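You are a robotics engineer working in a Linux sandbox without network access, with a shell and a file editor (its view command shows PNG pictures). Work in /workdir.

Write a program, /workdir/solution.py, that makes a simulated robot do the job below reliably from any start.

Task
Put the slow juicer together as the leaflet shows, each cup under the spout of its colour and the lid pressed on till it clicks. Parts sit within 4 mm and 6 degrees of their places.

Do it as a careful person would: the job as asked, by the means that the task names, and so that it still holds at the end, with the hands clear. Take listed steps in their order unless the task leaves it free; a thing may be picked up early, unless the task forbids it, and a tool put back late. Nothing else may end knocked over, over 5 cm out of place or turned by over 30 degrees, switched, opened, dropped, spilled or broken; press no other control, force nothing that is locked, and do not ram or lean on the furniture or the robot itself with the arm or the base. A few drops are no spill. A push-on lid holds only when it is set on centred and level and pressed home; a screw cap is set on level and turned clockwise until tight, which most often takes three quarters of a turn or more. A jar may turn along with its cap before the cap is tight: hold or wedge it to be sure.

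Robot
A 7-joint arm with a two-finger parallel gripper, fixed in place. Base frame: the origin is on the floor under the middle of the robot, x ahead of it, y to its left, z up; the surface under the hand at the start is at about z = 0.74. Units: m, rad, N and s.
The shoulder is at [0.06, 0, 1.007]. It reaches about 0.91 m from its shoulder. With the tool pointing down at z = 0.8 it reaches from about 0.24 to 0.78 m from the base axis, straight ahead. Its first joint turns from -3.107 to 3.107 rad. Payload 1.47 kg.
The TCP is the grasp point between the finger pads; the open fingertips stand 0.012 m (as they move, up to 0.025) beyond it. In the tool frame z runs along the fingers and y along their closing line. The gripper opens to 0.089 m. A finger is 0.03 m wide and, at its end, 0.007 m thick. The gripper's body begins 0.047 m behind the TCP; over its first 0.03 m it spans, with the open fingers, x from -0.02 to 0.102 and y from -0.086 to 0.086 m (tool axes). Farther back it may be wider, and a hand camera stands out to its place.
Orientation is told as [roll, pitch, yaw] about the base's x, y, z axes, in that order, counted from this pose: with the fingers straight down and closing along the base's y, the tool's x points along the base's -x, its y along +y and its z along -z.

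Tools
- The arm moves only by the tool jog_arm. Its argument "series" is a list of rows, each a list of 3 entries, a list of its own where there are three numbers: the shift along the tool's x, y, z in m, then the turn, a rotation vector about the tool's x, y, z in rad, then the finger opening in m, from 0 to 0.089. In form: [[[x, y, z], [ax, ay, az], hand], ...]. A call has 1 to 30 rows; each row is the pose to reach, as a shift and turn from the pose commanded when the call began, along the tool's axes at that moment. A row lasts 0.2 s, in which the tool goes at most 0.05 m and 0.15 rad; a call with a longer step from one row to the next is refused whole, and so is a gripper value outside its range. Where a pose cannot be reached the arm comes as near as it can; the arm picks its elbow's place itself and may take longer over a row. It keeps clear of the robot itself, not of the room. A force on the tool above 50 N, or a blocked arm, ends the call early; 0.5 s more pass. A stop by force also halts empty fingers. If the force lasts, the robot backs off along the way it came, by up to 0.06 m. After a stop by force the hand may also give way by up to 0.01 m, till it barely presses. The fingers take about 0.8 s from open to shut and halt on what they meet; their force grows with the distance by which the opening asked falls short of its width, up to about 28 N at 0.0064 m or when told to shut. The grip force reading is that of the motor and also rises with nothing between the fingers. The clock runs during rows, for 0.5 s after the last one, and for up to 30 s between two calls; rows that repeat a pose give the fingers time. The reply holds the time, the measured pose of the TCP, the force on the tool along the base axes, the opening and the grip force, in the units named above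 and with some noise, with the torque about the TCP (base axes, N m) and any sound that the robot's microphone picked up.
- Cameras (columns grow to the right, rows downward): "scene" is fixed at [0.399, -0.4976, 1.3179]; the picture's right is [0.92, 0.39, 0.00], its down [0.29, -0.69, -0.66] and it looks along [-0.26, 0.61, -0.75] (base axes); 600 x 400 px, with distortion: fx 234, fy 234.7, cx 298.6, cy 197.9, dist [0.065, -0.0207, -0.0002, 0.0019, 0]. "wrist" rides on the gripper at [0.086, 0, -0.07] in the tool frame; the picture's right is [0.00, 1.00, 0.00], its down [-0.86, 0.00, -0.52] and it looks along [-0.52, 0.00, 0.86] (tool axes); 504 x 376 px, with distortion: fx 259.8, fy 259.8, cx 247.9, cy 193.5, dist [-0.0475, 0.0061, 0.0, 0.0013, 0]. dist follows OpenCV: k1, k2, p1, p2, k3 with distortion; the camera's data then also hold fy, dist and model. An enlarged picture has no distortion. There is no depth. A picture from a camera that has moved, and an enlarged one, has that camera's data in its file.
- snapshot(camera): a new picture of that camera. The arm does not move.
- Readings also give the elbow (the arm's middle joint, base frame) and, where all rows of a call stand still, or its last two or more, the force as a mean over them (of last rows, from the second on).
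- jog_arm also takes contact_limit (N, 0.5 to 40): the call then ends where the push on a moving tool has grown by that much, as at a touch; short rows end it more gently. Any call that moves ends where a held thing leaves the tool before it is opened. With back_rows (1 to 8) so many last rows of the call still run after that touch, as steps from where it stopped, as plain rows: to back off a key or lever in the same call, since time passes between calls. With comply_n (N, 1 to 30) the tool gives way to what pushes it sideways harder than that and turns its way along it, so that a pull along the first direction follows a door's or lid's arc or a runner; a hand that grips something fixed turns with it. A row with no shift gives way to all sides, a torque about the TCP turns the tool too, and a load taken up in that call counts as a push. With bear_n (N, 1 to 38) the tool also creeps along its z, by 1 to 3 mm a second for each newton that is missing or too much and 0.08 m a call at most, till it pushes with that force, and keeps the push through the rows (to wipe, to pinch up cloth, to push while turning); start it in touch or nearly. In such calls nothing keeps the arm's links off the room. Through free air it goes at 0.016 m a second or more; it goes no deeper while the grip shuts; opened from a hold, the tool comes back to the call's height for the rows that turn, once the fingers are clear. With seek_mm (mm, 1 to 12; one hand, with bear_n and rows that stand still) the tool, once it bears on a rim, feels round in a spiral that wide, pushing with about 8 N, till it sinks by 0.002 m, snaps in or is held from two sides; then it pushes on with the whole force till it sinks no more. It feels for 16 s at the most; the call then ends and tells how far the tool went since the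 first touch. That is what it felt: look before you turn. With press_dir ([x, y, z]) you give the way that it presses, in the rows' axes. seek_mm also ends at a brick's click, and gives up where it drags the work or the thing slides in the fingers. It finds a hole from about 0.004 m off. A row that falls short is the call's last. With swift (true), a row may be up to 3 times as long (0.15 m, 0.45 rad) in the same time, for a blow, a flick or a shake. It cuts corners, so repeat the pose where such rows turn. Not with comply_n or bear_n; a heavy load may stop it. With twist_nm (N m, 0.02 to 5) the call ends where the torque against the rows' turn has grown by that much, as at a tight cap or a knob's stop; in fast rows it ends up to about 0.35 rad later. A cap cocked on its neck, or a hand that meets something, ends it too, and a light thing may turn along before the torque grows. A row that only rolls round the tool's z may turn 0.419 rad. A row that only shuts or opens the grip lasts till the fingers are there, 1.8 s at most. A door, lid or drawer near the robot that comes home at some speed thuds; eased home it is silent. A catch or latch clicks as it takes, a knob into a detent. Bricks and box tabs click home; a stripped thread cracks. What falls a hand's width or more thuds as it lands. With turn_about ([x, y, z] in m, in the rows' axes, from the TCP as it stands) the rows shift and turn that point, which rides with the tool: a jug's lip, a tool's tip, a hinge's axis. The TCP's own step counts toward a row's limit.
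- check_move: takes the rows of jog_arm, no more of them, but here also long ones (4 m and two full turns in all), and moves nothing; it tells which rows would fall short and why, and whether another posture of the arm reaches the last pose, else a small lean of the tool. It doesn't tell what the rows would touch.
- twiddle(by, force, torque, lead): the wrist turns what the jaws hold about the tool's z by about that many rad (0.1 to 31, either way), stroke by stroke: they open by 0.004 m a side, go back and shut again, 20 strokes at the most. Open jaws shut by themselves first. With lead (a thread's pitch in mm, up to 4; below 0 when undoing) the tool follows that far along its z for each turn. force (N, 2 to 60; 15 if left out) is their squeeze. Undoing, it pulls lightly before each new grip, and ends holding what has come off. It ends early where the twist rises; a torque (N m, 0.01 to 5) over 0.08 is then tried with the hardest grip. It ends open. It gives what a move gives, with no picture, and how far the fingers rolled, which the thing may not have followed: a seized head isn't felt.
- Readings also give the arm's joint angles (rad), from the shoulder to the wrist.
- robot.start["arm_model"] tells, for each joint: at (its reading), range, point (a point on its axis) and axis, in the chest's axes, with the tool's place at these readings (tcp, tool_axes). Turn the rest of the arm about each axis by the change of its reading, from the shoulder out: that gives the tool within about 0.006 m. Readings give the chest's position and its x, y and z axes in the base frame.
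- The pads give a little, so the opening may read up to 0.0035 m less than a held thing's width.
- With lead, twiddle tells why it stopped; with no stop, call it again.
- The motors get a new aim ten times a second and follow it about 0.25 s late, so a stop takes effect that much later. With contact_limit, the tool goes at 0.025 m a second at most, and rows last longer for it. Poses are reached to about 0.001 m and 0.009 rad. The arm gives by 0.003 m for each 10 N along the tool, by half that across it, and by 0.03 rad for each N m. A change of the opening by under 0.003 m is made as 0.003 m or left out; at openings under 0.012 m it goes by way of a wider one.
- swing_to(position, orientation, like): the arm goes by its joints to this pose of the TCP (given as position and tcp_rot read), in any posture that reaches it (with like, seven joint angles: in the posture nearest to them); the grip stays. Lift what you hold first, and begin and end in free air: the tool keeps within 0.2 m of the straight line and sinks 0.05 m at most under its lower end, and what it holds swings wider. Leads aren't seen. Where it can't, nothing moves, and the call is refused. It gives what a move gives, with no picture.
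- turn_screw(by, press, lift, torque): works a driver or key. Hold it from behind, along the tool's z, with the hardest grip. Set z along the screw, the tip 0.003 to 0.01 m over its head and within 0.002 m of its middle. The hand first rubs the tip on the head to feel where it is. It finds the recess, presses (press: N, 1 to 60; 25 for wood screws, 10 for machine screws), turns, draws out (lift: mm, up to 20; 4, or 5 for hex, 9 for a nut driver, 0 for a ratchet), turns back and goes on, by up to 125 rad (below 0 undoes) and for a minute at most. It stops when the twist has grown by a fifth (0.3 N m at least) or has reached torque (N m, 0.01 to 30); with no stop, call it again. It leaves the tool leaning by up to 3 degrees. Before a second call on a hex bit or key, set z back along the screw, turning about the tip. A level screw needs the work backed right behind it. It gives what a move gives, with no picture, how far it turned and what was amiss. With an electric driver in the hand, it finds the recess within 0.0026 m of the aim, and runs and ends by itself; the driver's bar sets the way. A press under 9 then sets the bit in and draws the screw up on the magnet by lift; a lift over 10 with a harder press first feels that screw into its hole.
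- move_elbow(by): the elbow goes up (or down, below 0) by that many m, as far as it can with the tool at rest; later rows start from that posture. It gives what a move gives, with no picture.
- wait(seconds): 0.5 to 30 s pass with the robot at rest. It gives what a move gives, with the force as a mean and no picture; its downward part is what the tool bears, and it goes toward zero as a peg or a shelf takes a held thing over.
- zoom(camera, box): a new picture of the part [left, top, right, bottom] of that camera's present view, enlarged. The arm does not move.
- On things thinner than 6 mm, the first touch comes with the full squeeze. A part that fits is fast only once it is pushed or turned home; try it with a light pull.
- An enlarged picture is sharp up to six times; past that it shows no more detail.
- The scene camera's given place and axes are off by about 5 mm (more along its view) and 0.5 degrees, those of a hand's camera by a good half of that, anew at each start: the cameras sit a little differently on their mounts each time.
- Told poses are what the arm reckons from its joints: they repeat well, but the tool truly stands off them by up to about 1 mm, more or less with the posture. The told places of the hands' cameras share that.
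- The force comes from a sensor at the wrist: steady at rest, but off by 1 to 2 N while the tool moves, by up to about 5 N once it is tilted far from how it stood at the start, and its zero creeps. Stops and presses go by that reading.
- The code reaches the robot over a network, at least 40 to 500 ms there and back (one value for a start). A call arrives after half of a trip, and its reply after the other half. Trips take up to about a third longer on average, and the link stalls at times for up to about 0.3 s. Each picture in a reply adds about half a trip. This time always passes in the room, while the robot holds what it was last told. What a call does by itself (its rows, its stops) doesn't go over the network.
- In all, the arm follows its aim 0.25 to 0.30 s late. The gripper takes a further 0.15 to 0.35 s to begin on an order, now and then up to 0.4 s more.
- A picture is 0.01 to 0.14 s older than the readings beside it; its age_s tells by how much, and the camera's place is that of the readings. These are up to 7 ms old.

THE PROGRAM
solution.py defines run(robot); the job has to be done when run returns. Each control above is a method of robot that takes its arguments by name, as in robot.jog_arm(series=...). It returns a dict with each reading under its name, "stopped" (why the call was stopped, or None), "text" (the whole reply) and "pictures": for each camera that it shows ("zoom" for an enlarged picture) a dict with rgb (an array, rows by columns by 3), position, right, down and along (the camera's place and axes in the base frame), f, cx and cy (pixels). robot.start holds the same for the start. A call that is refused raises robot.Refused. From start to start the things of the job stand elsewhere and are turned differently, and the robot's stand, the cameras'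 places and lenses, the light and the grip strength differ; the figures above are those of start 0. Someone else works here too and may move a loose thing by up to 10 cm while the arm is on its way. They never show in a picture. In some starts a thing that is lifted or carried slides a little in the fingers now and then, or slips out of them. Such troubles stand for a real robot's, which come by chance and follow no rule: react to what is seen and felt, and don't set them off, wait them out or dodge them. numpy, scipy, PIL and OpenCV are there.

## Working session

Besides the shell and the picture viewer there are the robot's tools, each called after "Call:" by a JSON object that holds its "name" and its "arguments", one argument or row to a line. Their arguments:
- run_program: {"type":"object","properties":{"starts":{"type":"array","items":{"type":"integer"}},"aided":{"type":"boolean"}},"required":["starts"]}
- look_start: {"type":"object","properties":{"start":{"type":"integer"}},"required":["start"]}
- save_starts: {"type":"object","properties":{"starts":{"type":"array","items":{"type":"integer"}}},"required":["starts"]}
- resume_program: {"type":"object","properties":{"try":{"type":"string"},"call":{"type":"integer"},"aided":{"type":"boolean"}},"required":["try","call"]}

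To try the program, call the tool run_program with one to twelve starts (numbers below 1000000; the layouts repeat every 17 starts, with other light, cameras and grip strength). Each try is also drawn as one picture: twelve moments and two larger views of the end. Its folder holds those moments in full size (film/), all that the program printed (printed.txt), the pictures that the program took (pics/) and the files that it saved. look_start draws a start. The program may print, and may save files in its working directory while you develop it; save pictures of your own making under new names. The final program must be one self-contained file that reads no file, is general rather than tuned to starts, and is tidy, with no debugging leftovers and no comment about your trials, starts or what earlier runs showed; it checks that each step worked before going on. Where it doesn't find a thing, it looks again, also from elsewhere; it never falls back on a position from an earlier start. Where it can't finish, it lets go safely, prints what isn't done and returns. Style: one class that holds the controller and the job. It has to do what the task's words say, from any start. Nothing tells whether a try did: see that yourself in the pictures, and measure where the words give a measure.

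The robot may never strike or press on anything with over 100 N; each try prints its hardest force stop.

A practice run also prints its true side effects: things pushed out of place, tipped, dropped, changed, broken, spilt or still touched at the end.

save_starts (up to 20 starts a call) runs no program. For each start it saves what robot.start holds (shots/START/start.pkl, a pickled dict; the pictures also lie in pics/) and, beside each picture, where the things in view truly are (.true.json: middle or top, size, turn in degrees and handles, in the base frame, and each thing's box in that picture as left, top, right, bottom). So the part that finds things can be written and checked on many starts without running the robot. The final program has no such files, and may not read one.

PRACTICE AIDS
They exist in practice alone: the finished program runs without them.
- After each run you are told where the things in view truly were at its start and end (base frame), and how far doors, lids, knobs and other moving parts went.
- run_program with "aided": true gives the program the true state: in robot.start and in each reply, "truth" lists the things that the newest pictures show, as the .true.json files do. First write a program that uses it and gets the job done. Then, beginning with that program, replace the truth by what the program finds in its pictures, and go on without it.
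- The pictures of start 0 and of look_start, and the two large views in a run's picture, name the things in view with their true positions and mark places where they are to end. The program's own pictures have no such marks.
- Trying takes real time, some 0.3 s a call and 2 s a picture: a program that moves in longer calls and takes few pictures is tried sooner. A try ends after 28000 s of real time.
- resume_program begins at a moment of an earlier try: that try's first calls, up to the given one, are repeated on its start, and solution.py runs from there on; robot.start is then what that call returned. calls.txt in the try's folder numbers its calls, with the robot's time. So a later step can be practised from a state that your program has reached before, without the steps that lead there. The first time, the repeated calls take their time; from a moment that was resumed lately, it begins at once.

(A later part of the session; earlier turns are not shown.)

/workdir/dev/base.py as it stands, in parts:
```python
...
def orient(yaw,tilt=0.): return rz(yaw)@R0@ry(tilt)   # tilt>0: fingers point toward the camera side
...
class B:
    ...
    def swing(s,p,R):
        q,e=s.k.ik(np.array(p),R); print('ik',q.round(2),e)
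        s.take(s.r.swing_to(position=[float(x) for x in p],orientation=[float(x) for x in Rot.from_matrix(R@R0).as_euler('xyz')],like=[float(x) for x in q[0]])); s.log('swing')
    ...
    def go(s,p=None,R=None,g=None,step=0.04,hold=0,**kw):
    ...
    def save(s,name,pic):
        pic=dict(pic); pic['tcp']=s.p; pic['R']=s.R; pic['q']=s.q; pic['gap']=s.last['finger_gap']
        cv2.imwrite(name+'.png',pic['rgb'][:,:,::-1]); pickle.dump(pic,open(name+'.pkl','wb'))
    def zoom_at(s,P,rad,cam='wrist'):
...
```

View /workdir/dev/a.png

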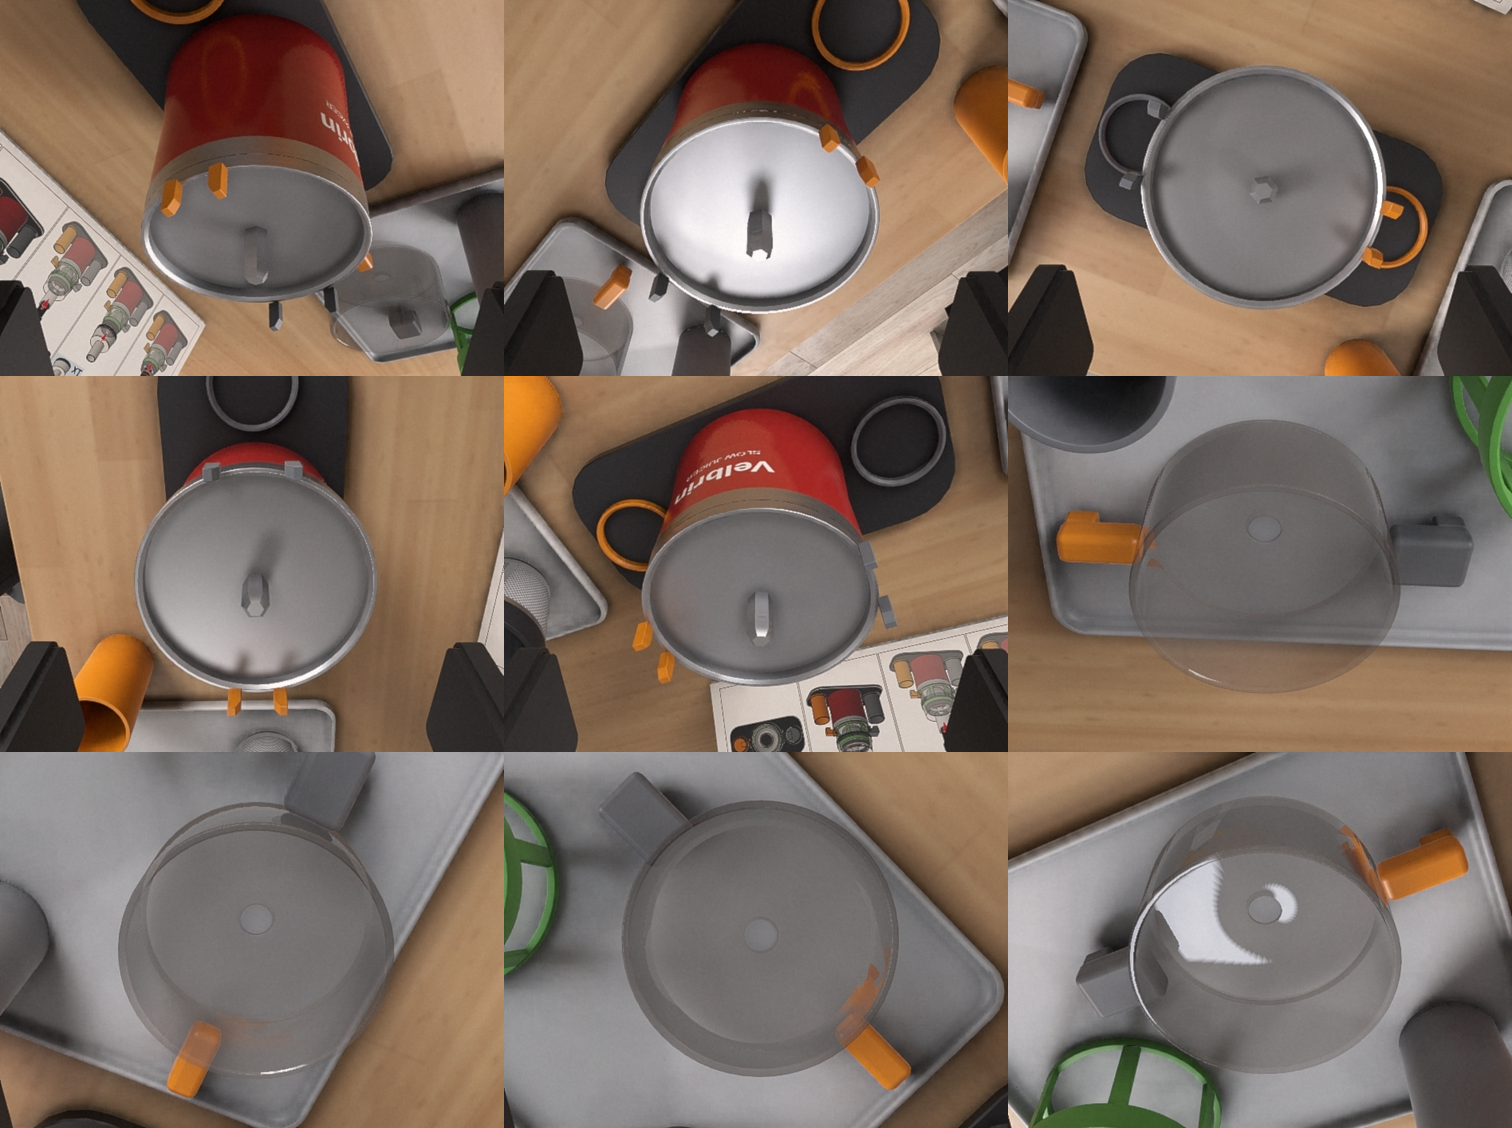

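```bash
cd /workdir && cat > dev/geo.py <<'E'
import numpy as np, cv2, pickle, glob, json, sys
from scipy.spatial.transform import Rotation as Rot
from scipy.ndimage import map_coordinates
from scipy.optimize import least_squares
def load(pat): return [pickle.load(open(f,'rb')) for f in sorted(glob.glob(pat))]
def camera(pic,cal):
    C=np.array([pic['right'],pic['down'],pic['along']]).T
    u,_,vt=np.linalg.svd(C); C=u@vt
    return pic['position']+C@cal[:3], C@Rot.from_rotvec(cal[3:6]).as_matrix()
def proj(pic,cal,P):
    o,C=camera(pic,cal); q=(P-o)@C
    return np.stack([pic['cx']+pic['f']*q[...,0]/q[...,2],pic['cy']+pic['f']*q[...,1]/q[...,2]],-1)
def grads(pic,sig=1.0):
    if 'g' not in pic:
        im=cv2.GaussianBlur(np.sqrt(pic['rgb'].astype(np.float32)+4),(0,0),sig)
        pic['g']=(cv2.Sobel(im,-1,1,0)/8,cv2.Sobel(im,-1,0,1)/8)
    return pic['g']
def samp(im,uv):
    sh=uv.shape[:-1]; u=uv.reshape(-1,2).astype(np.float32); n=len(u); m=-n%1000
    u=np.vstack([u,np.zeros((m,2),np.float32)]).reshape(-1,1000,2)
    return cv2.remap(im,u,None,cv2.INTER_LINEAR).reshape(n+m,-1)[:n].reshape(*sh,-1)
def circle(c,r,z,th): return np.stack([c[0]+r*np.cos(th),c[1]+r*np.sin(th),z+0*th],-1)
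def resp(pic,uv,nrm):
    gx,gy=grads(pic); a=samp(gx,uv); b=samp(gy,uv)
    gn=np.linalg.norm(a*nrm[...,:1]+b*nrm[...,1:],axis=-1); gt=np.linalg.norm(-a*nrm[...,1:]+b*nrm[...,:1],axis=-1)
    return np.maximum(gn-gt,0)
def circ_uv(pic,cal,c,r,z,th):
    uv=proj(pic,cal,circle(c,r,z,th)); t=proj(pic,cal,circle(c,r,z,th+1e-3))-uv
    n=np.stack([t[...,1],-t[...,0]],-1); n/=np.linalg.norm(n,axis=-1,keepdims=True); return uv,n
TH=np.linspace(0,2*np.pi,120,endpoint=False)
def rzmap(pics,cal,c,rs,zs):
    out=np.zeros((len(zs),len(rs)))
    for p in pics:
        for i,z in enumerate(zs):
            uv,n=circ_uv(p,cal,c,rs[:,None],z,TH[None,:]+0*rs[:,None])
            g=resp(p,uv,n); out[i]+=(g/(g+0.08)).mean(1)
    return out/len(pics)
TR={'juicer_motor_base':(0.498,0.16,0.74),'juice_cup':(0.378,0.033,0.74),'pulp_cup':(0.379,0.38,0.745),'juicing_bowl':(0.496,0.44,0.745),'wiper_cage':(0.404,0.566,0.745),'strainer_basket':(0.505,-0.072,0.745),'auger':(0.391,-0.147,0.745),'pusher':(0.37,-0.261,0.745),'feed_chute_lid':(0.493,-0.232,0.745)}
PICS={n:load(f'/workdir/runs/006_start0/{n}?.pkl') for n in TR}
E
cat > dev/cal0.py <<'E'
from geo import *
from scipy.optimize import minimize
# per view offset of paired top circles -> calibration
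M={'juice_cup':[(0.029,0.095),(0.026,0.095)],'pulp_cup':[(0.029,0.095),(0.026,0.095)],'strainer_basket':[(0.047,0.082),(0.043,0.082)],'wiper_cage':[(0.053,0.068),(0.049,0.068)],'juicing_bowl':[(0.058,0.058),(0.055,0.058)]}
obs=[]
cal=np.zeros(6)
for n,cs in M.items():
    for p in PICS[n]:
        best=[]
        for dx in np.arange(-0.007,0.0071,0.0005):
            for dy in np.arange(-0.007,0.0071,0.0005):
                s=0
                for r,z in cs:
                    uv,nn=circ_uv(p,cal,np.array(TR[n][:2])+[dx,dy],r,z+TR[n][2],TH); g=resp(p,uv,nn); s+=(g/(g+0.08)).mean()
                best.append((s,dx,dy))
        s,dx,dy=max(best); print(n,round(s,2),round(dx,4),round(dy,4))
        P=np.array(TR[n])+[0,0,cs[0][1]]
        obs.append((p,P,proj(p,cal,P+[dx,dy,0])))
r=least_squares(lambda c:np.concatenate([(proj(p,c,P)-u)*0.25/p['f']/0.0005 for p,P,u in obs]+[c[:3]/0.003,c[3:]/0.005]),cal,loss='soft_l1')
print(r.x,np.round(r.fun[:-6]*0.5,1)); np.save('cal0.npy',r.x)
E
cd dev && time python3 cal0.py
```

```text
juice_cup 1.69 -0.001 0.004
juice_cup 1.63 0.003 0.002
juice_cup 1.75 0.0025 -0.0015
juice_cup 1.8 0.005 -0.0015
juice_cup 1.68 -0.0005 -0.003
juice_cup 1.76 -0.004 -0.0015
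pulp_cup 1.54 -0.0025 -0.004
pulp_cup 1.52 0.002 -0.0025
pulp_cup 1.51 0.003 0.001
pulp_cup 1.41 0.001 0.003
pulp_cup 1.53 -0.0035 0.002
strainer_basket 1.23 -0.0025 -0.001
strainer_basket 1.32 -0.0015 -0.0045
strainer_basket 1.41 0.003 -0.003
strainer_basket 1.28 0.0025 -0.002
strainer_basket 1.33 0.0045 0.002
strainer_basket 1.15 -0.0015 0.0055
wiper_cage 1.49 -0.002 -0.004
wiper_cage 1.56 0.003 0.0015
wiper_cage 1.48 -0.0005 0.004
wiper_cage 1.37 -0.0035 0.0015
juicing_bowl 0.98 -0.0025 0.004
juicing_bowl 1.21 0.002 0.0055
juicing_bowl 1.18 0.0045 0.0015
juicing_bowl 1.22 0.0005 -0.0025
juicing_bowl 1.21 -0.0015 -0.003
[-0.00163537  0.0031442   0.00238749  0.00194933 -0.00191321  0.00171134] [-0.4 -0.  -0.2 -0.   0.4 -0.4  0.2  0.4  0.4 -0.4  0.2 -0.1 -0.3 -0.
  0.4 -0.3  0.5  0.  -0.2 -0.6 -0.2 -0.   1.4 -0.6 -0.2  0.8 -0.2 -0.2
  0.5  0.1 -0.7  1.2 -0.   1.4 -0.3 -0.1  0.3  0.2  0.1  0.7 -0.2 -0.2
 -1.6 -0.6 -1.8  1.3  0.   1.5  0.1 -1.1  0.7 -0.3]
real	0m6.053s
user	0m5.777s
sys	0m0.262s
```

```bash
cd /workdir/dev && cat > rz.py <<'E'
from geo import *
from scipy.ndimage import maximum_filter
cal=np.load('cal0.npy')
ims=[]
for n in TR:
    rs=np.arange(0.004,0.07,0.0005); zs=np.arange(-0.005,0.175,0.0005)
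    m=rzmap(PICS[n],cal,TR[n],rs,zs+TR[n][2])
    pk=np.argwhere((m==maximum_filter(m,(7,3)))&(m>0.3))
    pk=sorted(pk,key=lambda k:-m[tuple(k)])[:14]
    print(n,[(round(rs[j]*1e3,1),round(zs[i]*1e3,1),round(m[i,j],2)) for i,j in pk])
    im=cv2.applyColorMap(np.uint8(np.clip((m-0.1)/0.7,0,1)*255),cv2.COLORMAP_INFERNO)[::-1]
    im=cv2.resize(im,None,fx=2,fy=2,interpolation=cv2.INTER_NEAREST); cv2.putText(im,n[:14],(5,15),0,0.5,(255,255,255))
    ims.append(im)
ims.append(ims[0]*0)
cv2.imwrite('a.png',np.vstack([np.hstack(ims[:5]),np.hstack(ims[5:])]))
E
python3 rz.py | sed 's/np.float64//g; s/(\([-0-9.]*\))/\1/g'
```

```text
juicer_motor_base [(58.5, 139.0, 0.87), (57.5, 140.5, 0.85), (61.5, 142.5, 0.84), (62.0, 124.5, 0.79), (62.5, 137.0, 0.75), (61.5, 136.5, 0.74), (55.0, 134.5, 0.74), (56.0, 133.0, 0.74), (58.5, 132.5, 0.73), (57.0, 145.5, 0.72), (59.5, 131.0, 0.72), (56.0, 145.0, 0.72), (54.0, 143.5, 0.7), (53.0, 140.0, 0.69)]
juice_cup [(25.5, 94.5, 0.91), (28.0, 95.0, 0.89), (24.5, 91.0, 0.64), (25.0, -1.5, 0.51), (27.0, 3.5, 0.5), (29.0, 81.5, 0.45), (28.5, 77.5, 0.45), (28.0, 74.0, 0.44), (28.0, 69.0, 0.44), (28.0, 53.0, 0.42), (26.0, 80.0, 0.42), (28.0, 58.0, 0.41), (20.0, 101.5, 0.41), (28.5, 60.5, 0.4)]
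pulp_cup [(25.5, 94.5, 0.91), (28.0, 95.0, 0.8), (21.5, 102.0, 0.47), (28.5, 78.0, 0.47), (28.5, 75.0, 0.46), (28.0, 72.5, 0.46), (28.5, 81.5, 0.45), (24.5, -4.0, 0.45), (27.0, 76.0, 0.45), (28.0, 64.0, 0.45), (27.0, 3.0, 0.44), (28.0, 59.5, 0.43), (28.0, 53.5, 0.43), (30.0, 10.0, 0.43)]
juicing_bowl [(57.0, 57.5, 0.73), (7.0, 3.5, 0.7), (53.5, 57.0, 0.62), (53.5, 4.5, 0.59), (57.5, 3.5, 0.58), (54.5, 54.5, 0.5), (9.5, 1.0, 0.48), (55.0, 8.0, 0.43), (52.5, 10.5, 0.4), (53.5, 73.5, 0.38), (58.0, 27.5, 0.37), (62.5, 21.0, 0.36), (57.5, 40.0, 0.36), (57.0, 42.5, 0.36)]
wiper_cage [(51.5, 68.0, 0.88), (49.0, 68.5, 0.84), (49.5, -2.0, 0.74), (52.0, 8.5, 0.73), (48.0, 8.0, 0.73), (52.5, 4.0, 0.67), (48.0, 53.0, 0.65), (47.0, 13.5, 0.61), (51.5, 51.0, 0.56), (42.5, 14.5, 0.56), (54.0, 57.0, 0.56), (43.5, 13.0, 0.55), (42.0, 58.0, 0.52), (45.0, 73.0, 0.52)]
strainer_basket [(46.0, 81.5, 0.86), (41.5, 81.5, 0.8), (44.0, 61.5, 0.66), (42.0, 64.0, 0.57), (46.0, 64.5, 0.54), (29.0, 2.0, 0.48), (39.0, 86.0, 0.47), (7.5, 3.5, 0.45), (48.0, 70.0, 0.43), (40.5, 75.0, 0.43), (28.0, -2.5, 0.42), (29.0, -5.0, 0.42), (28.0, -5.0, 0.42), (27.5, -0.0, 0.41)]
auger [(11.0, 89.0, 0.88), (8.5, 91.0, 0.82), (27.5, 56.5, 0.71), (29.0, 50.0, 0.61), (29.5, 44.0, 0.59), (10.5, 70.0, 0.58), (30.5, 29.5, 0.42), (19.0, -4.5, 0.4), (27.5, 25.0, 0.4), (8.5, 67.0, 0.4), (24.0, 4.0, 0.39), (26.5, 23.0, 0.39), (31.0, 26.5, 0.39), (24.5, 6.5, 0.39)]
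pusher [(25.5, 84.0, 0.84), (21.5, 88.0, 0.78), (25.5, 66.0, 0.46), (24.5, 90.5, 0.38), (19.5, -0.0, 0.38), (26.0, 74.0, 0.37), (21.5, 3.5, 0.36), (16.0, -4.5, 0.34), (25.0, 7.0, 0.33), (24.0, 96.0, 0.33), (23.5, 6.0, 0.32), (29.0, 13.0, 0.31), (18.5, 27.0, 0.31), (23.5, 102.5, 0.3)]
feed_chute_lid [(25.0, 124.5, 0.7), (61.5, 16.5, 0.68), (54.5, 57.0, 0.66), (21.0, 123.0, 0.63), (60.0, -1.5, 0.61), (55.5, 16.5, 0.61), (57.5, 13.5, 0.58), (21.5, 52.0, 0.58), (60.0, 19.5, 0.57), (57.5, 23.0, 0.56), (63.0, 7.0, 0.56), (61.5, 4.0, 0.56), (63.5, 9.0, 0.55), (64.5, 10.5, 0.55)]
```

View /workdir/dev/a.png

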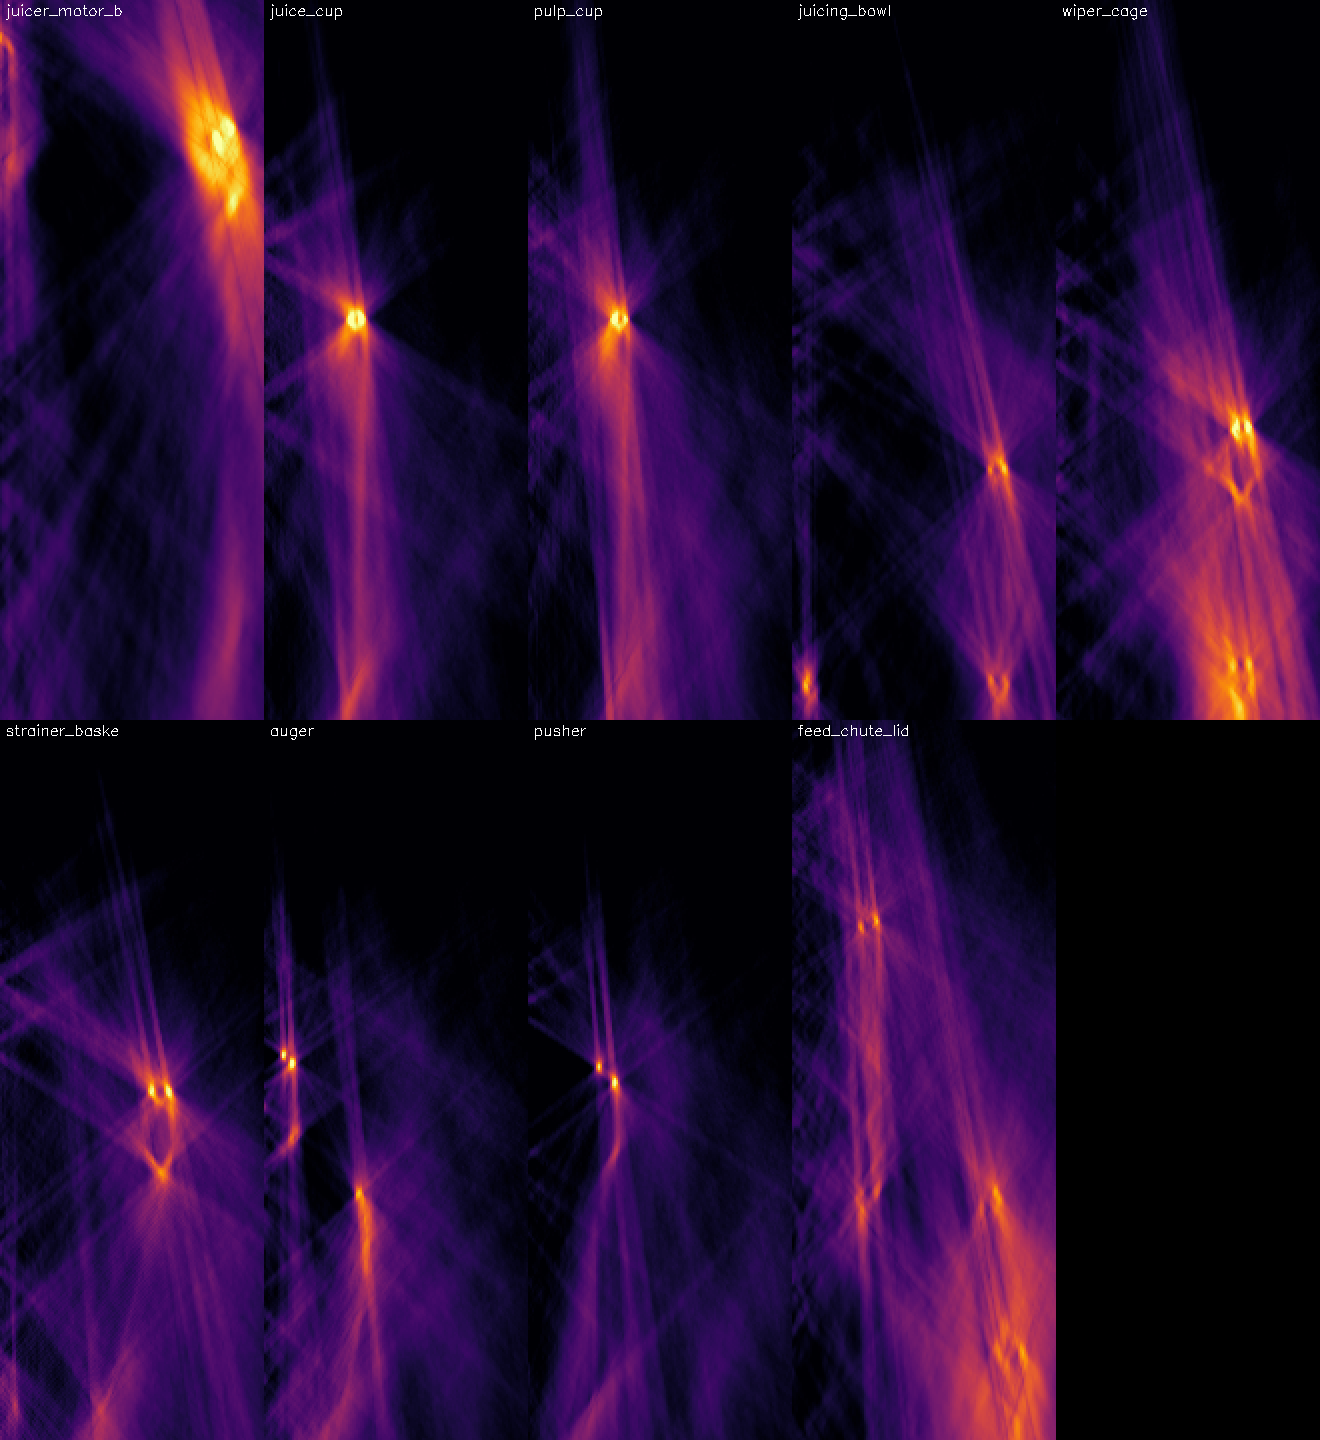

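```bash
cd /workdir/dev && cat > ba.py <<'E'
from geo import *
cal=np.load('cal0.npy')
# r, z, part(0 all, 1 near half, -1 far half), fixed z
M={'juice_cup':[(28,95,1),(25.5,95,1)],'pulp_cup':[(28,95,1),(25.5,95,1)],'strainer_basket':[(46,82,1),(41.5,82,1)],'wiper_cage':[(51.5,68,1),(49,68,1),(48,8,0),(52,8,0)],
'juicing_bowl':[(57,58,1),(53.5,57.5,0),(7,3.5,0),(53.5,4.5,0)],'auger':[(8.5,91,1),(11,89,0),(27.5,56.5,0)],'pusher':[(21.5,88,1),(25.5,84,0)],
'feed_chute_lid':[(25,124.5,0),(21,124,0),(61.5,16.5,0),(54.5,57,0),(55.5,16.5,0)],'juicer_motor_base':[(58.5,141.5,0),(61.5,142,0)]}
names=list(M)
x0=list(cal)
idx={}
for n in names:
    idx[n]=len(x0); x0+=[TR[n][0],TR[n][1]]
    for r,z,f in M[n]: x0+=[r/1e3,z/1e3]
x0=np.array(x0); x=x0.copy()
for it,w in enumerate([3,3,2.5,2.5,2,2]):
    obs=[]
    for n in names:
        i=idx[n]
        for p in PICS[n]:
            for k in range(len(M[n])):
                uv,nn=circ_uv(p,x[:6],x[i:i+2],x[i+2+2*k],x[i+3+2*k]+TR[n][2],TH)
                s=np.linspace(-w,w,25); g=resp(p,uv[:,None]+nn[:,None]*s[None,:,None],nn[:,None]+0*s[None,:,None])
                j=g.argmax(1); ok=(j>0)&(j<24)&(g.max(1)>0.05)
                obs.append((n,p,k,TH[ok],(uv+nn*s[j][:,None])[ok],nn[ok]))
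    def f(x):
        out=[]
        for n,p,k,th,u,nn in obs:
            i=idx[n]; out.append(((proj(p,x[:6],circle(x[i:i+2],x[i+2+2*k],x[i+3+2*k]+TR[n][2],th))-u)*nn).sum(1)/0.7)
        for n in names:
            i=idx[n]
            for k,(r,z,fx) in enumerate(M[n]): out.append([(x[i+3+2*k]-z/1e3)/(0.00003 if fx else 0.002)])
        return np.concatenate(out)
    r=least_squares(f,x,loss='soft_l1',x_scale=1e-3,max_nfev=6); x=r.x; print(it,np.median(abs(r.fun)),x[:6].round(4))
for n in names:
    i=idx[n]; print(n,((x[i:i+2]-x0[i:i+2])*1e3).round(1),(x[i+2:i+2+2*len(M[n])].reshape(-1,2)*1e3).round(1).tolist())
np.save('cal1.npy',x[:6]); pickle.dump({n:x[idx[n]:idx[n]+2] for n in names},open('cen.pkl','wb'))
E
time python3 ba.py
cat > ov.py <<'E'
from geo import *
cal=np.load('cal1.npy'); cen=pickle.load(open('cen.pkl','rb'))
def bird(p,c,z,half,res):
    g=np.arange(-half,half,res); Y,X=np.meshgrid(g,g)
    P=np.stack([c[0]+X,c[1]+Y,z+0*X],-1); uv=proj(p,cal,P).astype(np.float32)
    return cv2.remap(p['rgb'][:,:,::-1],uv,None,cv2.INTER_CUBIC)
n='juicer_motor_base'
for sg in (-1,1):
    best=[]
    for d in np.arange(0.09,0.11,0.0005):
        rs=np.arange(0.026,0.04,0.0005); zs=np.arange(0.006,0.024,0.001)
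        m=rzmap(PICS[n],cal,cen[n]+[0,sg*d],rs,zs+0.74); i,j=np.unravel_index(m.argmax(),m.shape); best.append((m.max(),d,rs[j],zs[i],m))
    b=max(best,key=lambda t:t[0]); print(sg,b[:4]); print('   ',(rs*1e3).round(1).tolist())
    for z,row in zip(zs,b[4]): print(round(z*1e3),(row*100).astype(int).tolist())
E
python3 ov.py
```

```text
0 0.670611707119681 [-0.0013  0.0017 -0.     -0.0021 -0.0034 -0.0003]
1 0.6771603110949835 [-0.0013  0.0013 -0.002  -0.0033 -0.0034 -0.0026]
2 0.6229570822956843 [-0.0013  0.0013 -0.0022 -0.0034 -0.0034 -0.0027]
3 0.6022358662996736 [-0.0013  0.0013 -0.0022 -0.0034 -0.0035 -0.0027]
4 0.6321364994663794 [-0.0013  0.0013 -0.0022 -0.0034 -0.0035 -0.0026]
5 0.679104335162148 [-0.0013  0.0013 -0.0022 -0.0034 -0.0035 -0.0026]
juice_cup [0.3 0.3] [[28.8, 95.1], [26.0, 95.0]]
pulp_cup [0.1 0.2] [[28.7, 95.1], [26.0, 95.0]]
strainer_basket [0.2 0.1] [[46.8, 81.9], [42.5, 82.0]]
wiper_cage [0.1 0.2] [[52.7, 68.2], [49.9, 68.2], [49.0, 7.9], [52.9, 8.1]]
juicing_bowl [0.3 0.2] [[57.8, 57.7], [54.4, 57.3], [7.5, 2.9], [54.4, 4.3]]
auger [0.2 0. ] [[8.9, 91.1], [11.0, 89.1], [27.9, 56.1]]
pusher [0.2 0. ] [[22.0, 88.1], [25.9, 84.0]]
feed_chute_lid [0.3 0. ] [[25.4, 124.7], [21.5, 123.0], [62.5, 15.5], [55.9, 55.9], [56.8, 14.7]]
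juicer_motor_base [0.2 0.3] [[59.1, 140.0], [62.7, 142.5]]
-1 (np.float64(0.5068023813016735), np.float64(0.1015), np.float64(0.0325), np.float64(0.017))
    [26.0, 26.5, 27.0, 27.5, 28.0, 28.5, 29.0, 29.5, 30.0, 30.5, 31.0, 31.5, 32.0, 32.5, 33.0, 33.5, 34.0, 34.5, 35.0, 35.5, 36.0, 36.5, 37.0, 37.5, 38.0, 38.5, 39.0, 39.5, 40.0]
6 [32, 34, 36, 38, 38, 39, 39, 39, 39, 40, 41, 41, 41, 41, 40, 39, 39, 40, 40, 40, 39, 37, 35, 33, 31, 28, 26, 25, 24]
7 [34, 36, 37, 38, 39, 40, 40, 40, 41, 41, 41, 42, 42, 41, 40, 40, 40, 41, 41, 40, 39, 37, 35, 33, 30, 28, 26, 25, 24]
8 [36, 37, 38, 39, 40, 41, 40, 41, 41, 42, 42, 43, 43, 41, 41, 41, 42, 42, 41, 40, 39, 37, 35, 32, 30, 28, 26, 25, 24]
9 [37, 38, 39, 40, 41, 42, 41, 41, 42, 43, 43, 44, 43, 41, 42, 43, 42, 42, 41, 40, 39, 36, 35, 32, 30, 27, 25, 24, 24]
10 [38, 40, 40, 41, 42, 42, 43, 42, 42, 43, 44, 44, 42, 43, 44, 43, 43, 42, 42, 39, 39, 37, 35, 31, 29, 27, 25, 24, 22]
11 [39, 40, 42, 42, 43, 43, 43, 42, 43, 44, 44, 44, 43, 44, 44, 44, 44, 42, 41, 41, 39, 37, 34, 31, 28, 26, 24, 23, 22]
12 [41, 42, 43, 44, 44, 43, 44, 42, 43, 44, 44, 42, 44, 45, 45, 45, 44, 44, 43, 41, 38, 35, 33, 30, 27, 25, 23, 22, 21]
13 [42, 44, 44, 44, 45, 44, 44, 42, 43, 44, 42, 43, 45, 46, 45, 46, 46, 45, 43, 40, 37, 34, 31, 29, 27, 24, 23, 22, 21]
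14 [43, 45, 45, 46, 45, 45, 44, 42, 43, 42, 42, 44, 45, 46, 48, 48, 46, 45, 42, 39, 36, 33, 30, 28, 26, 25, 23, 22, 21]
15 [44, 45, 46, 47, 47, 45, 44, 43, 42, 40, 42, 43, 47, 49, 49, 48, 47, 45, 42, 38, 34, 31, 28, 27, 26, 25, 24, 22, 21]
16 [45, 46, 47, 48, 47, 46, 44, 42, 40, 39, 43, 47, 49, 50, 50, 48, 46, 43, 40, 36, 32, 29, 28, 27, 26, 25, 24, 23, 22]
17 [45, 47, 48, 48, 47, 46, 43, 41, 38, 42, 46, 49, 50, 50, 49, 48, 45, 42, 38, 34, 31, 29, 28, 26, 26, 25, 24, 23, 22]
18 [46, 48, 49, 48, 47, 44, 41, 39, 43, 45, 47, 49, 50, 50, 49, 46, 43, 39, 36, 33, 30, 28, 27, 27, 26, 25, 24, 23, 22]
19 [46, 48, 48, 47, 45, 41, 42, 44, 46, 47, 48, 49, 50, 49, 48, 44, 40, 37, 35, 32, 30, 28, 27, 27, 26, 25, 24, 23, 22]
20 [46, 47, 47, 44, 43, 44, 44, 46, 48, 49, 49, 49, 49, 48, 45, 41, 38, 36, 34, 32, 30, 28, 27, 27, 26, 25, 24, 23, 22]
21 [46, 44, 43, 44, 45, 44, 46, 48, 49, 50, 50, 49, 48, 45, 42, 39, 37, 35, 33, 31, 29, 28, 27, 26, 26, 25, 24, 23, 22]
22 [43, 43, 43, 45, 45, 46, 47, 49, 50, 50, 49, 48, 45, 42, 40, 38, 36, 34, 32, 31, 29, 28, 27, 27, 26, 25, 24, 23, 22]
23 [44, 45, 45, 45, 45, 46, 48, 49, 49, 49, 48, 46, 43, 41, 39, 37, 35, 34, 32, 30, 28, 28, 27, 27, 26, 25, 24, 23, 21]
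1 (np.float64(0.5135319160615441), np.float64(0.10250000000000001), np.float64(0.0325), np.float64(0.016))
    [26.0, 26.5, 27.0, 27.5, 28.0, 28.5, 29.0, 29.5, 30.0, 30.5, 31.0, 31.5, 32.0, 32.5, 33.0, 33.5, 34.0, 34.5, 35.0, 35.5, 36.0, 36.5, 37.0, 37.5, 38.0, 38.5, 39.0, 39.5, 40.0]
6 [37, 35, 38, 42, 43, 44, 45, 45, 45, 40, 41, 43, 44, 45, 46, 45, 44, 42, 39, 36, 37, 35, 34, 33, 33, 32, 31, 29, 28]
7 [37, 35, 39, 42, 43, 44, 46, 47, 46, 42, 43, 42, 45, 46, 46, 45, 44, 43, 38, 36, 36, 36, 34, 34, 33, 31, 30, 28, 26]
8 [36, 34, 40, 42, 43, 45, 47, 48, 47, 44, 46, 43, 44, 46, 46, 45, 45, 43, 37, 36, 37, 36, 35, 34, 32, 31, 29, 26, 24]
9 [36, 34, 39, 41, 44, 47, 48, 48, 46, 45, 47, 45, 44, 44, 45, 45, 44, 41, 35, 37, 38, 36, 35, 33, 32, 29, 27, 25, 23]
10 [35, 34, 38, 41, 46, 47, 48, 49, 45, 45, 47, 46, 46, 42, 44, 45, 44, 41, 36, 38, 37, 36, 35, 33, 30, 28, 26, 24, 24]
11 [34, 33, 38, 44, 45, 48, 48, 48, 44, 46, 47, 47, 47, 44, 43, 44, 45, 41, 36, 38, 37, 36, 35, 32, 29, 26, 25, 25, 24]
12 [33, 33, 42, 46, 47, 47, 48, 48, 44, 45, 47, 47, 47, 46, 43, 44, 45, 40, 35, 37, 37, 36, 34, 31, 27, 27, 26, 25, 24]
13 [32, 36, 44, 47, 48, 48, 47, 46, 43, 45, 46, 47, 47, 48, 46, 45, 44, 38, 35, 36, 36, 34, 32, 29, 28, 27, 26, 25, 24]
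14 [31, 39, 46, 47, 48, 48, 47, 45, 42, 44, 44, 45, 48, 50, 49, 46, 42, 36, 34, 36, 35, 32, 31, 30, 29, 27, 26, 25, 24]
15 [32, 42, 47, 48, 48, 48, 47, 44, 40, 42, 43, 47, 50, 51, 49, 46, 42, 31, 34, 35, 33, 32, 32, 31, 29, 27, 26, 25, 23]
16 [33, 42, 47, 48, 49, 48, 47, 44, 36, 41, 41, 49, 51, 51, 49, 47, 40, 30, 32, 32, 33, 33, 32, 30, 29, 27, 26, 24, 22]
17 [35, 42, 47, 49, 49, 48, 47, 41, 39, 38, 46, 50, 51, 50, 49, 46, 37, 30, 30, 32, 33, 32, 31, 30, 28, 27, 25, 24, 22]
18 [37, 42, 45, 48, 49, 48, 45, 40, 39, 41, 45, 50, 50, 50, 48, 44, 34, 29, 33, 33, 33, 32, 31, 29, 28, 26, 24, 23, 22]
19 [39, 44, 44, 47, 48, 46, 45, 40, 41, 43, 46, 48, 49, 48, 46, 39, 32, 30, 33, 33, 33, 32, 30, 29, 27, 25, 24, 23, 22]
20 [41, 45, 45, 44, 45, 46, 45, 39, 44, 44, 47, 47, 48, 46, 41, 37, 32, 32, 33, 33, 33, 31, 30, 28, 27, 25, 23, 23, 22]
21 [42, 46, 45, 43, 45, 46, 45, 42, 45, 44, 47, 47, 45, 42, 39, 36, 31, 33, 34, 33, 32, 30, 28, 27, 26, 24, 23, 23, 22]
22 [43, 46, 44, 45, 46, 45, 43, 44, 45, 45, 47, 46, 43, 40, 39, 35, 31, 33, 34, 33, 31, 30, 27, 25, 25, 24, 24, 23, 22]
23 [42, 45, 47, 47, 47, 43, 43, 44, 45, 45, 45, 44, 42, 40, 36, 34, 31, 33, 33, 32, 31, 29, 27, 25, 24, 24, 24, 23, 22]
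real	0m14.313s
user	0m18.331s
sys	0m0.405s
```

```bash
cd /workdir/dev && cat > ov.py <<'E'
from geo import *
cal=np.load('cal1.npy'); cen=pickle.load(open('cen.pkl','rb'))
def bird(p,c,z,hx,hy,res):
    X,Y=np.meshgrid(np.arange(hx[0],hx[1],res),np.arange(hy[0],hy[1],res),indexing='ij')
    P=np.stack([c[0]+X,c[1]+Y,z+0*X],-1); uv=proj(p,cal,P).astype(np.float32)
    im=cv2.remap(p['rgb'][:,:,::-1],uv,None,cv2.INTER_CUBIC)
    im=np.uint8(np.clip(im*1.3,0,255))
    for k in range(-15,16):
        i=int((k*0.01-hx[0])/res); j=int((k*0.01-hy[0])/res)
        if 0<=i<im.shape[0]: im[i,::4]=(255,255,0) if k else (0,0,255)
        if 0<=j<im.shape[1]: im[::4,j]=(255,255,0) if k%5 else (0,0,255)
    return im
n='juicer_motor_base'
rows=[np.hstack([bird(p,cen[n],0.74+z,(-0.04,0.04),(-0.14,-0.05),0.0003) for p in PICS[n]]) for z in (0.016,0.158)]
rows+=[np.hstack([bird(p,cen[n],0.74+z,(-0.04,0.04),(0.05,0.14),0.0003)[:,:300] for p in PICS[n]]) for z in (0.016,0.158)]
w=min(r.shape[1] for r in rows)
cv2.imwrite('a.png',np.vstack([r[:,:w] for r in rows]))
n='juicing_bowl'
rows=[np.hstack([bird(p,cen[n],0.745+z,(-0.03,0.03),(-0.11,-0.05),0.0002)[:,:300] for p in PICS[n]]) for z in (0.022,)]
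rows+=[np.hstack([bird(p,cen[n],0.745+z,(-0.03,0.03),(0.05,0.11),0.0002)[:,:300] for p in PICS[n]]) for z in (0.028,)]
cv2.imwrite('b.png',np.vstack([r[:,:w] for r in rows]))
E
python3 ov.py
```

```text
(no output)
```

View /workdir/dev/a.png

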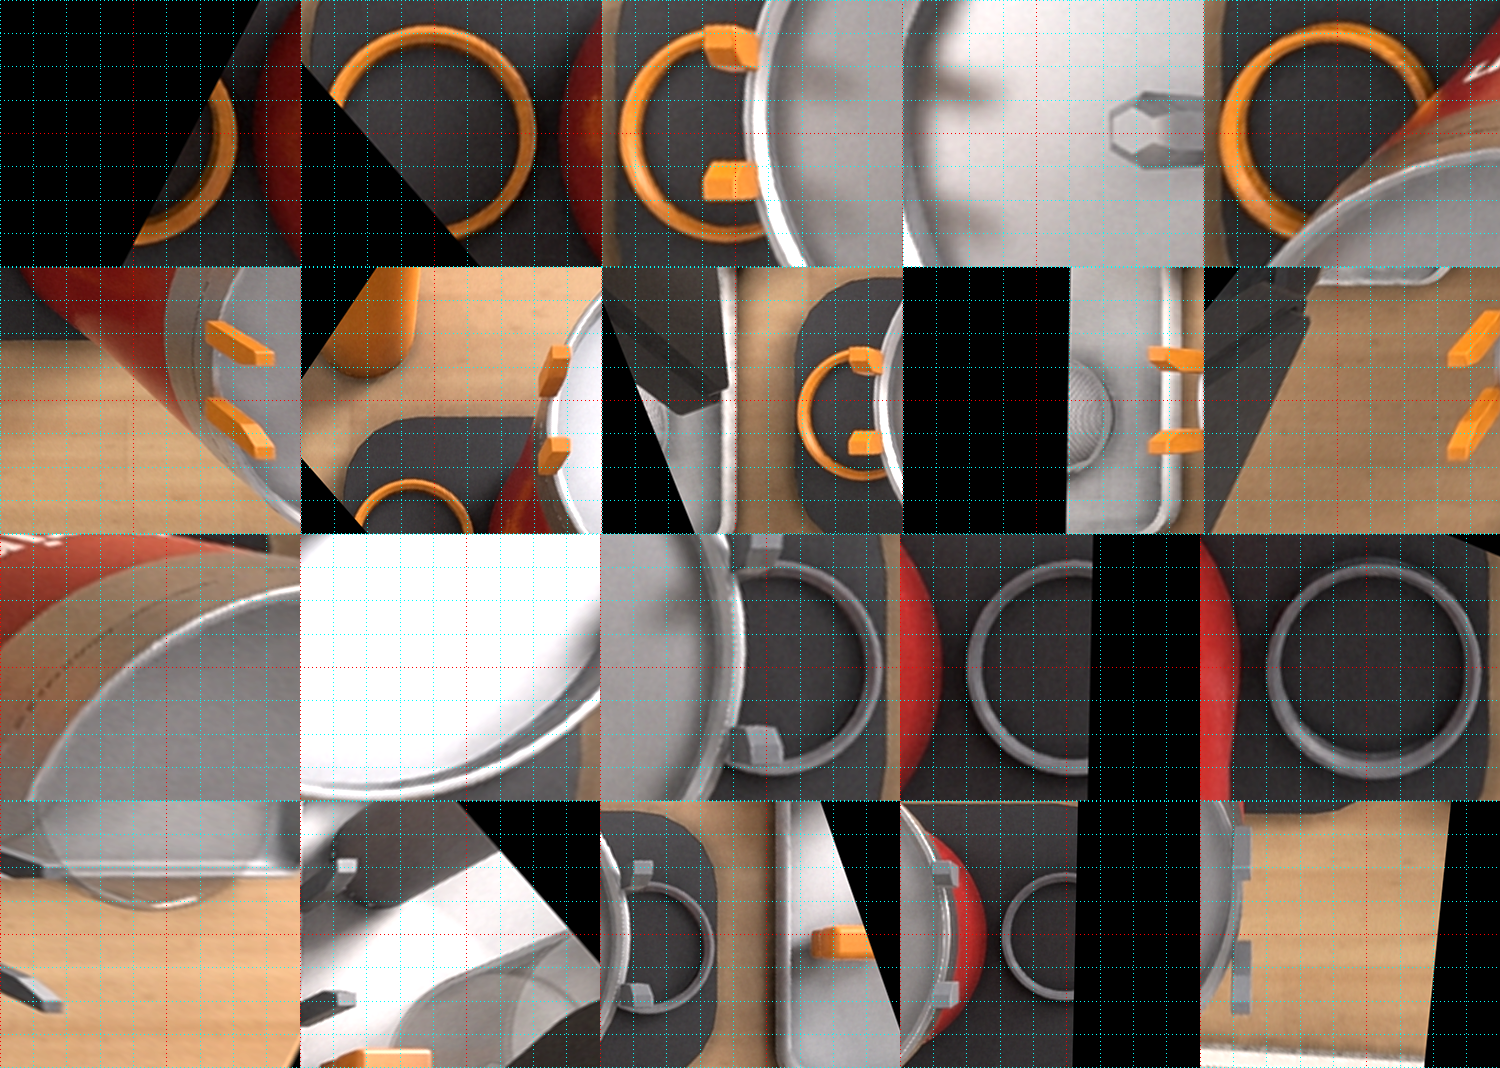

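View /workdir/dev/b.png

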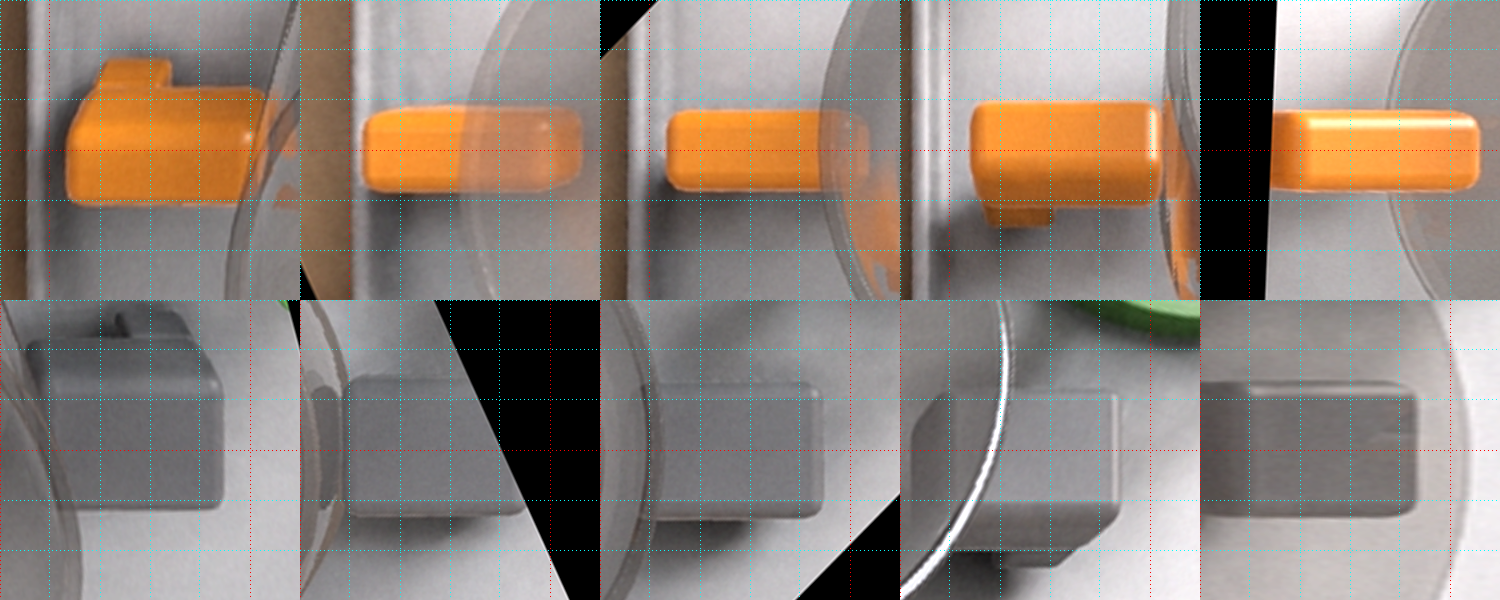

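```bash
cd /workdir && cat dev/base.py > solution.py; cat >> solution.py <<'E'
def run(robot):
    b=B(robot)
    sc=robot.start['pictures']['scene']; print({k:v for k,v in sc.items() if k!='rgb'})
    P=np.array([0.45,-0.12,1.10])
    for k,(yaw,g) in enumerate([(np.pi/2+0.13,0.089),(np.pi/2+0.13,0.05),(np.pi/2+0.13,0.016),(np.pi+0.13,0.016),(np.pi+0.13,0.089)]):
        R=orient(yaw)
        R=Rot.from_euler('x',-0.45).as_matrix()@R
        if k==0: b.swing(P,R)
        b.go(P,R,g=g,hold=5)
        b.save(f's{k}',b.zoom_at(P-R[:,2]*0.07,0.12,'scene'))
        b.save(f'w{k}',robot.snapshot(camera='wrist')['pictures']['wrist'])
E
```

```text
(no output)
```

Call:
{"name": "run_program", "arguments": {
  "starts": [0]
}}

```text
start 0: the program ran to its end; ended at 20 s after 16 calls; force stops 0; side effects: none; picture: runs/007_start0/film.png
truly, at the start (base frame, m): juicer motor base middle [0.498, 0.16, 0.823], turned -90.0 degrees; juice cup middle [0.378, 0.033, 0.787], turned 112.0 degrees; pulp cup middle [0.379, 0.38, 0.792], turned -90.0 degrees; juicing bowl middle [0.496, 0.44, 0.774], turned -90.0 degrees; wiper cage middle [0.404, 0.566, 0.779], turned -90.0 degrees; strainer basket middle [0.505, -0.072, 0.786], turned -90.0 degrees; auger middle [0.391, -0.147, 0.79], turned -90.0 degrees; pusher middle [0.37, -0.261, 0.789], turned -24.0 degrees; feed chute lid middle [0.493, -0.232, 0.807], turned -90.0 degrees; grey drying tray middle [0.453, 0.48, 0.746], turned -90.0 degrees; slow juicer leaflet middle [0.797, 0.231, 0.873], turned -93.0 degrees
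truly, at the end (base frame, m): juicer motor base middle [0.498, 0.16, 0.823], turned -90.0 degrees; juice cup middle [0.378, 0.033, 0.787], turned 112.0 degrees; pulp cup middle [0.379, 0.38, 0.792], turned -90.0 degrees; juicing bowl middle [0.496, 0.44, 0.774], turned -90.0 degrees; wiper cage middle [0.404, 0.566, 0.779], turned -90.0 degrees; strainer basket middle [0.505, -0.072, 0.786], turned -90.0 degrees; auger middle [0.391, -0.147, 0.79], turned -90.0 degrees; pusher middle [0.37, -0.261, 0.789], turned -24.0 degrees; feed chute lid middle [0.493, -0.232, 0.807], turned -90.0 degrees; white drying tray middle [0.453, -0.16, 0.746], turned -90.0 degrees
{'position': array([ 0.399 , -0.4976,  1.3179]), 'right': array([0.9195, 0.3931, 0.    ]), 'down': array([ 0.2937, -0.6869, -0.6648]), 'along': array([-0.2614,  0.6113, -0.747 ]), 'f': 234.0, 'cx': 298.6, 'cy': 197.9, 'fy': 234.7, 'dist': array([ 0.065 , -0.0207, -0.0002,  0.0019,  0.    ]), 'model': 'radial', 'age_s': 0.051}
ik [[-0.05 -0.3   0.    2.03 -0.46  1.4   1.47]] [2.39364798e-16]
swing t 5.3 [0.4505, -0.1199, 1.1001] [0.065, 0.443, 1.719] F [-0.1, -0.2, -0.3] T [0.01, -0.02, -0.01] gap 0.0887 0.0 q [-0.04, -0.3, -0.0, 2.03, -0.46, 1.4, 1.47]  
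jog t 7.2 [0.4495, -0.12, 1.1001] [0.063, 0.452, 1.71] F [-0.2, -0.2, -0.3] T [0.01, -0.03, 0.0] gap 0.0887 0.1 q [-0.04, -0.3, 0.0, 2.04, -0.46, 1.4, 1.48]  ['mean force: [-0.09, -0.35, -0.32]']
jog t 9.6 [0.4503, -0.1199, 1.0998] [0.064, 0.443, 1.719] F [-0.1, -0.3, -0.4] T [0.01, -0.02, 0.0] gap 0.05 0.0 q [-0.04, -0.3, -0.0, 2.03, -0.46, 1.4, 1.47]  ['mean force: [-0.14, -0.31, -0.33]']
jog t 11.9 [0.4495, -0.1201, 1.0999] [0.056, 0.442, 1.715] F [-0.2, -0.4, -0.3] T [0.02, -0.04, 0.01] gap 0.016 0.0 q [-0.04, -0.31, -0.01, 2.04, -0.45, 1.4, 1.47]  ['mean force: [-0.14, -0.39, -0.33]']
jog t 16.9 [0.4501, -0.1203, 1.0999] [0.447, -0.059, -3.03] F [-0.2, -0.4, -0.5] T [0.01, -0.03, 0.01] gap 0.016 0.2 q [0.13, -0.3, -0.15, 2.02, -0.5, 1.43, -0.06]  ['mean force: [-0.07, -0.4, -0.45]']
jog t 19.3 [0.4499, -0.1203, 1.0999] [0.447, -0.059, -3.023] F [-0.2, -0.4, -0.6] T [0.01, -0.03, 0.01] gap 0.0884 0.1 q [0.13, -0.3, -0.15, 2.03, -0.5, 1.43, -0.07]  ['mean force: [-0.15, -0.44, -0.42]']
```

```bash
cd /workdir/dev && cat > gr.py <<'E'
from geo import *
ims=[]
for k in range(5):
    p=pickle.load(open(f'/workdir/runs/007_start0/s{k}.pkl','rb')); im=p['rgb'][:,:,::-1].copy()
    im=np.uint8(255*(im/255.)**0.6)
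    for a in np.arange(-0.1,0.121,0.02):
        for z in np.arange(-0.2,0.041,0.02):
            t=np.array([0,a,z]) if k<3 else np.array([a,0,z])
            u=proj(p,np.zeros(6),p['tcp']+p['R']@t); cv2.circle(im,tuple(int(round(x)) for x in u),2 if (abs(a)<1e-6 or abs(z)<1e-6) else 1,(0,0,255) if abs(z)<1e-6 else (0,255,255),-1)
    ims.append(cv2.resize(im,(600,400)))
w=[cv2.resize(np.uint8(255*(cv2.imread(f'/workdir/runs/007_start0/w{k}.png')/255.)**0.6),(600,400)) for k in (0,1,2,3)]
ims+=w
cv2.imwrite('a.png',np.vstack([np.hstack(ims[i:i+3]) for i in (0,3,6)]))
E
python3 gr.py
```

```text
(no output)
```

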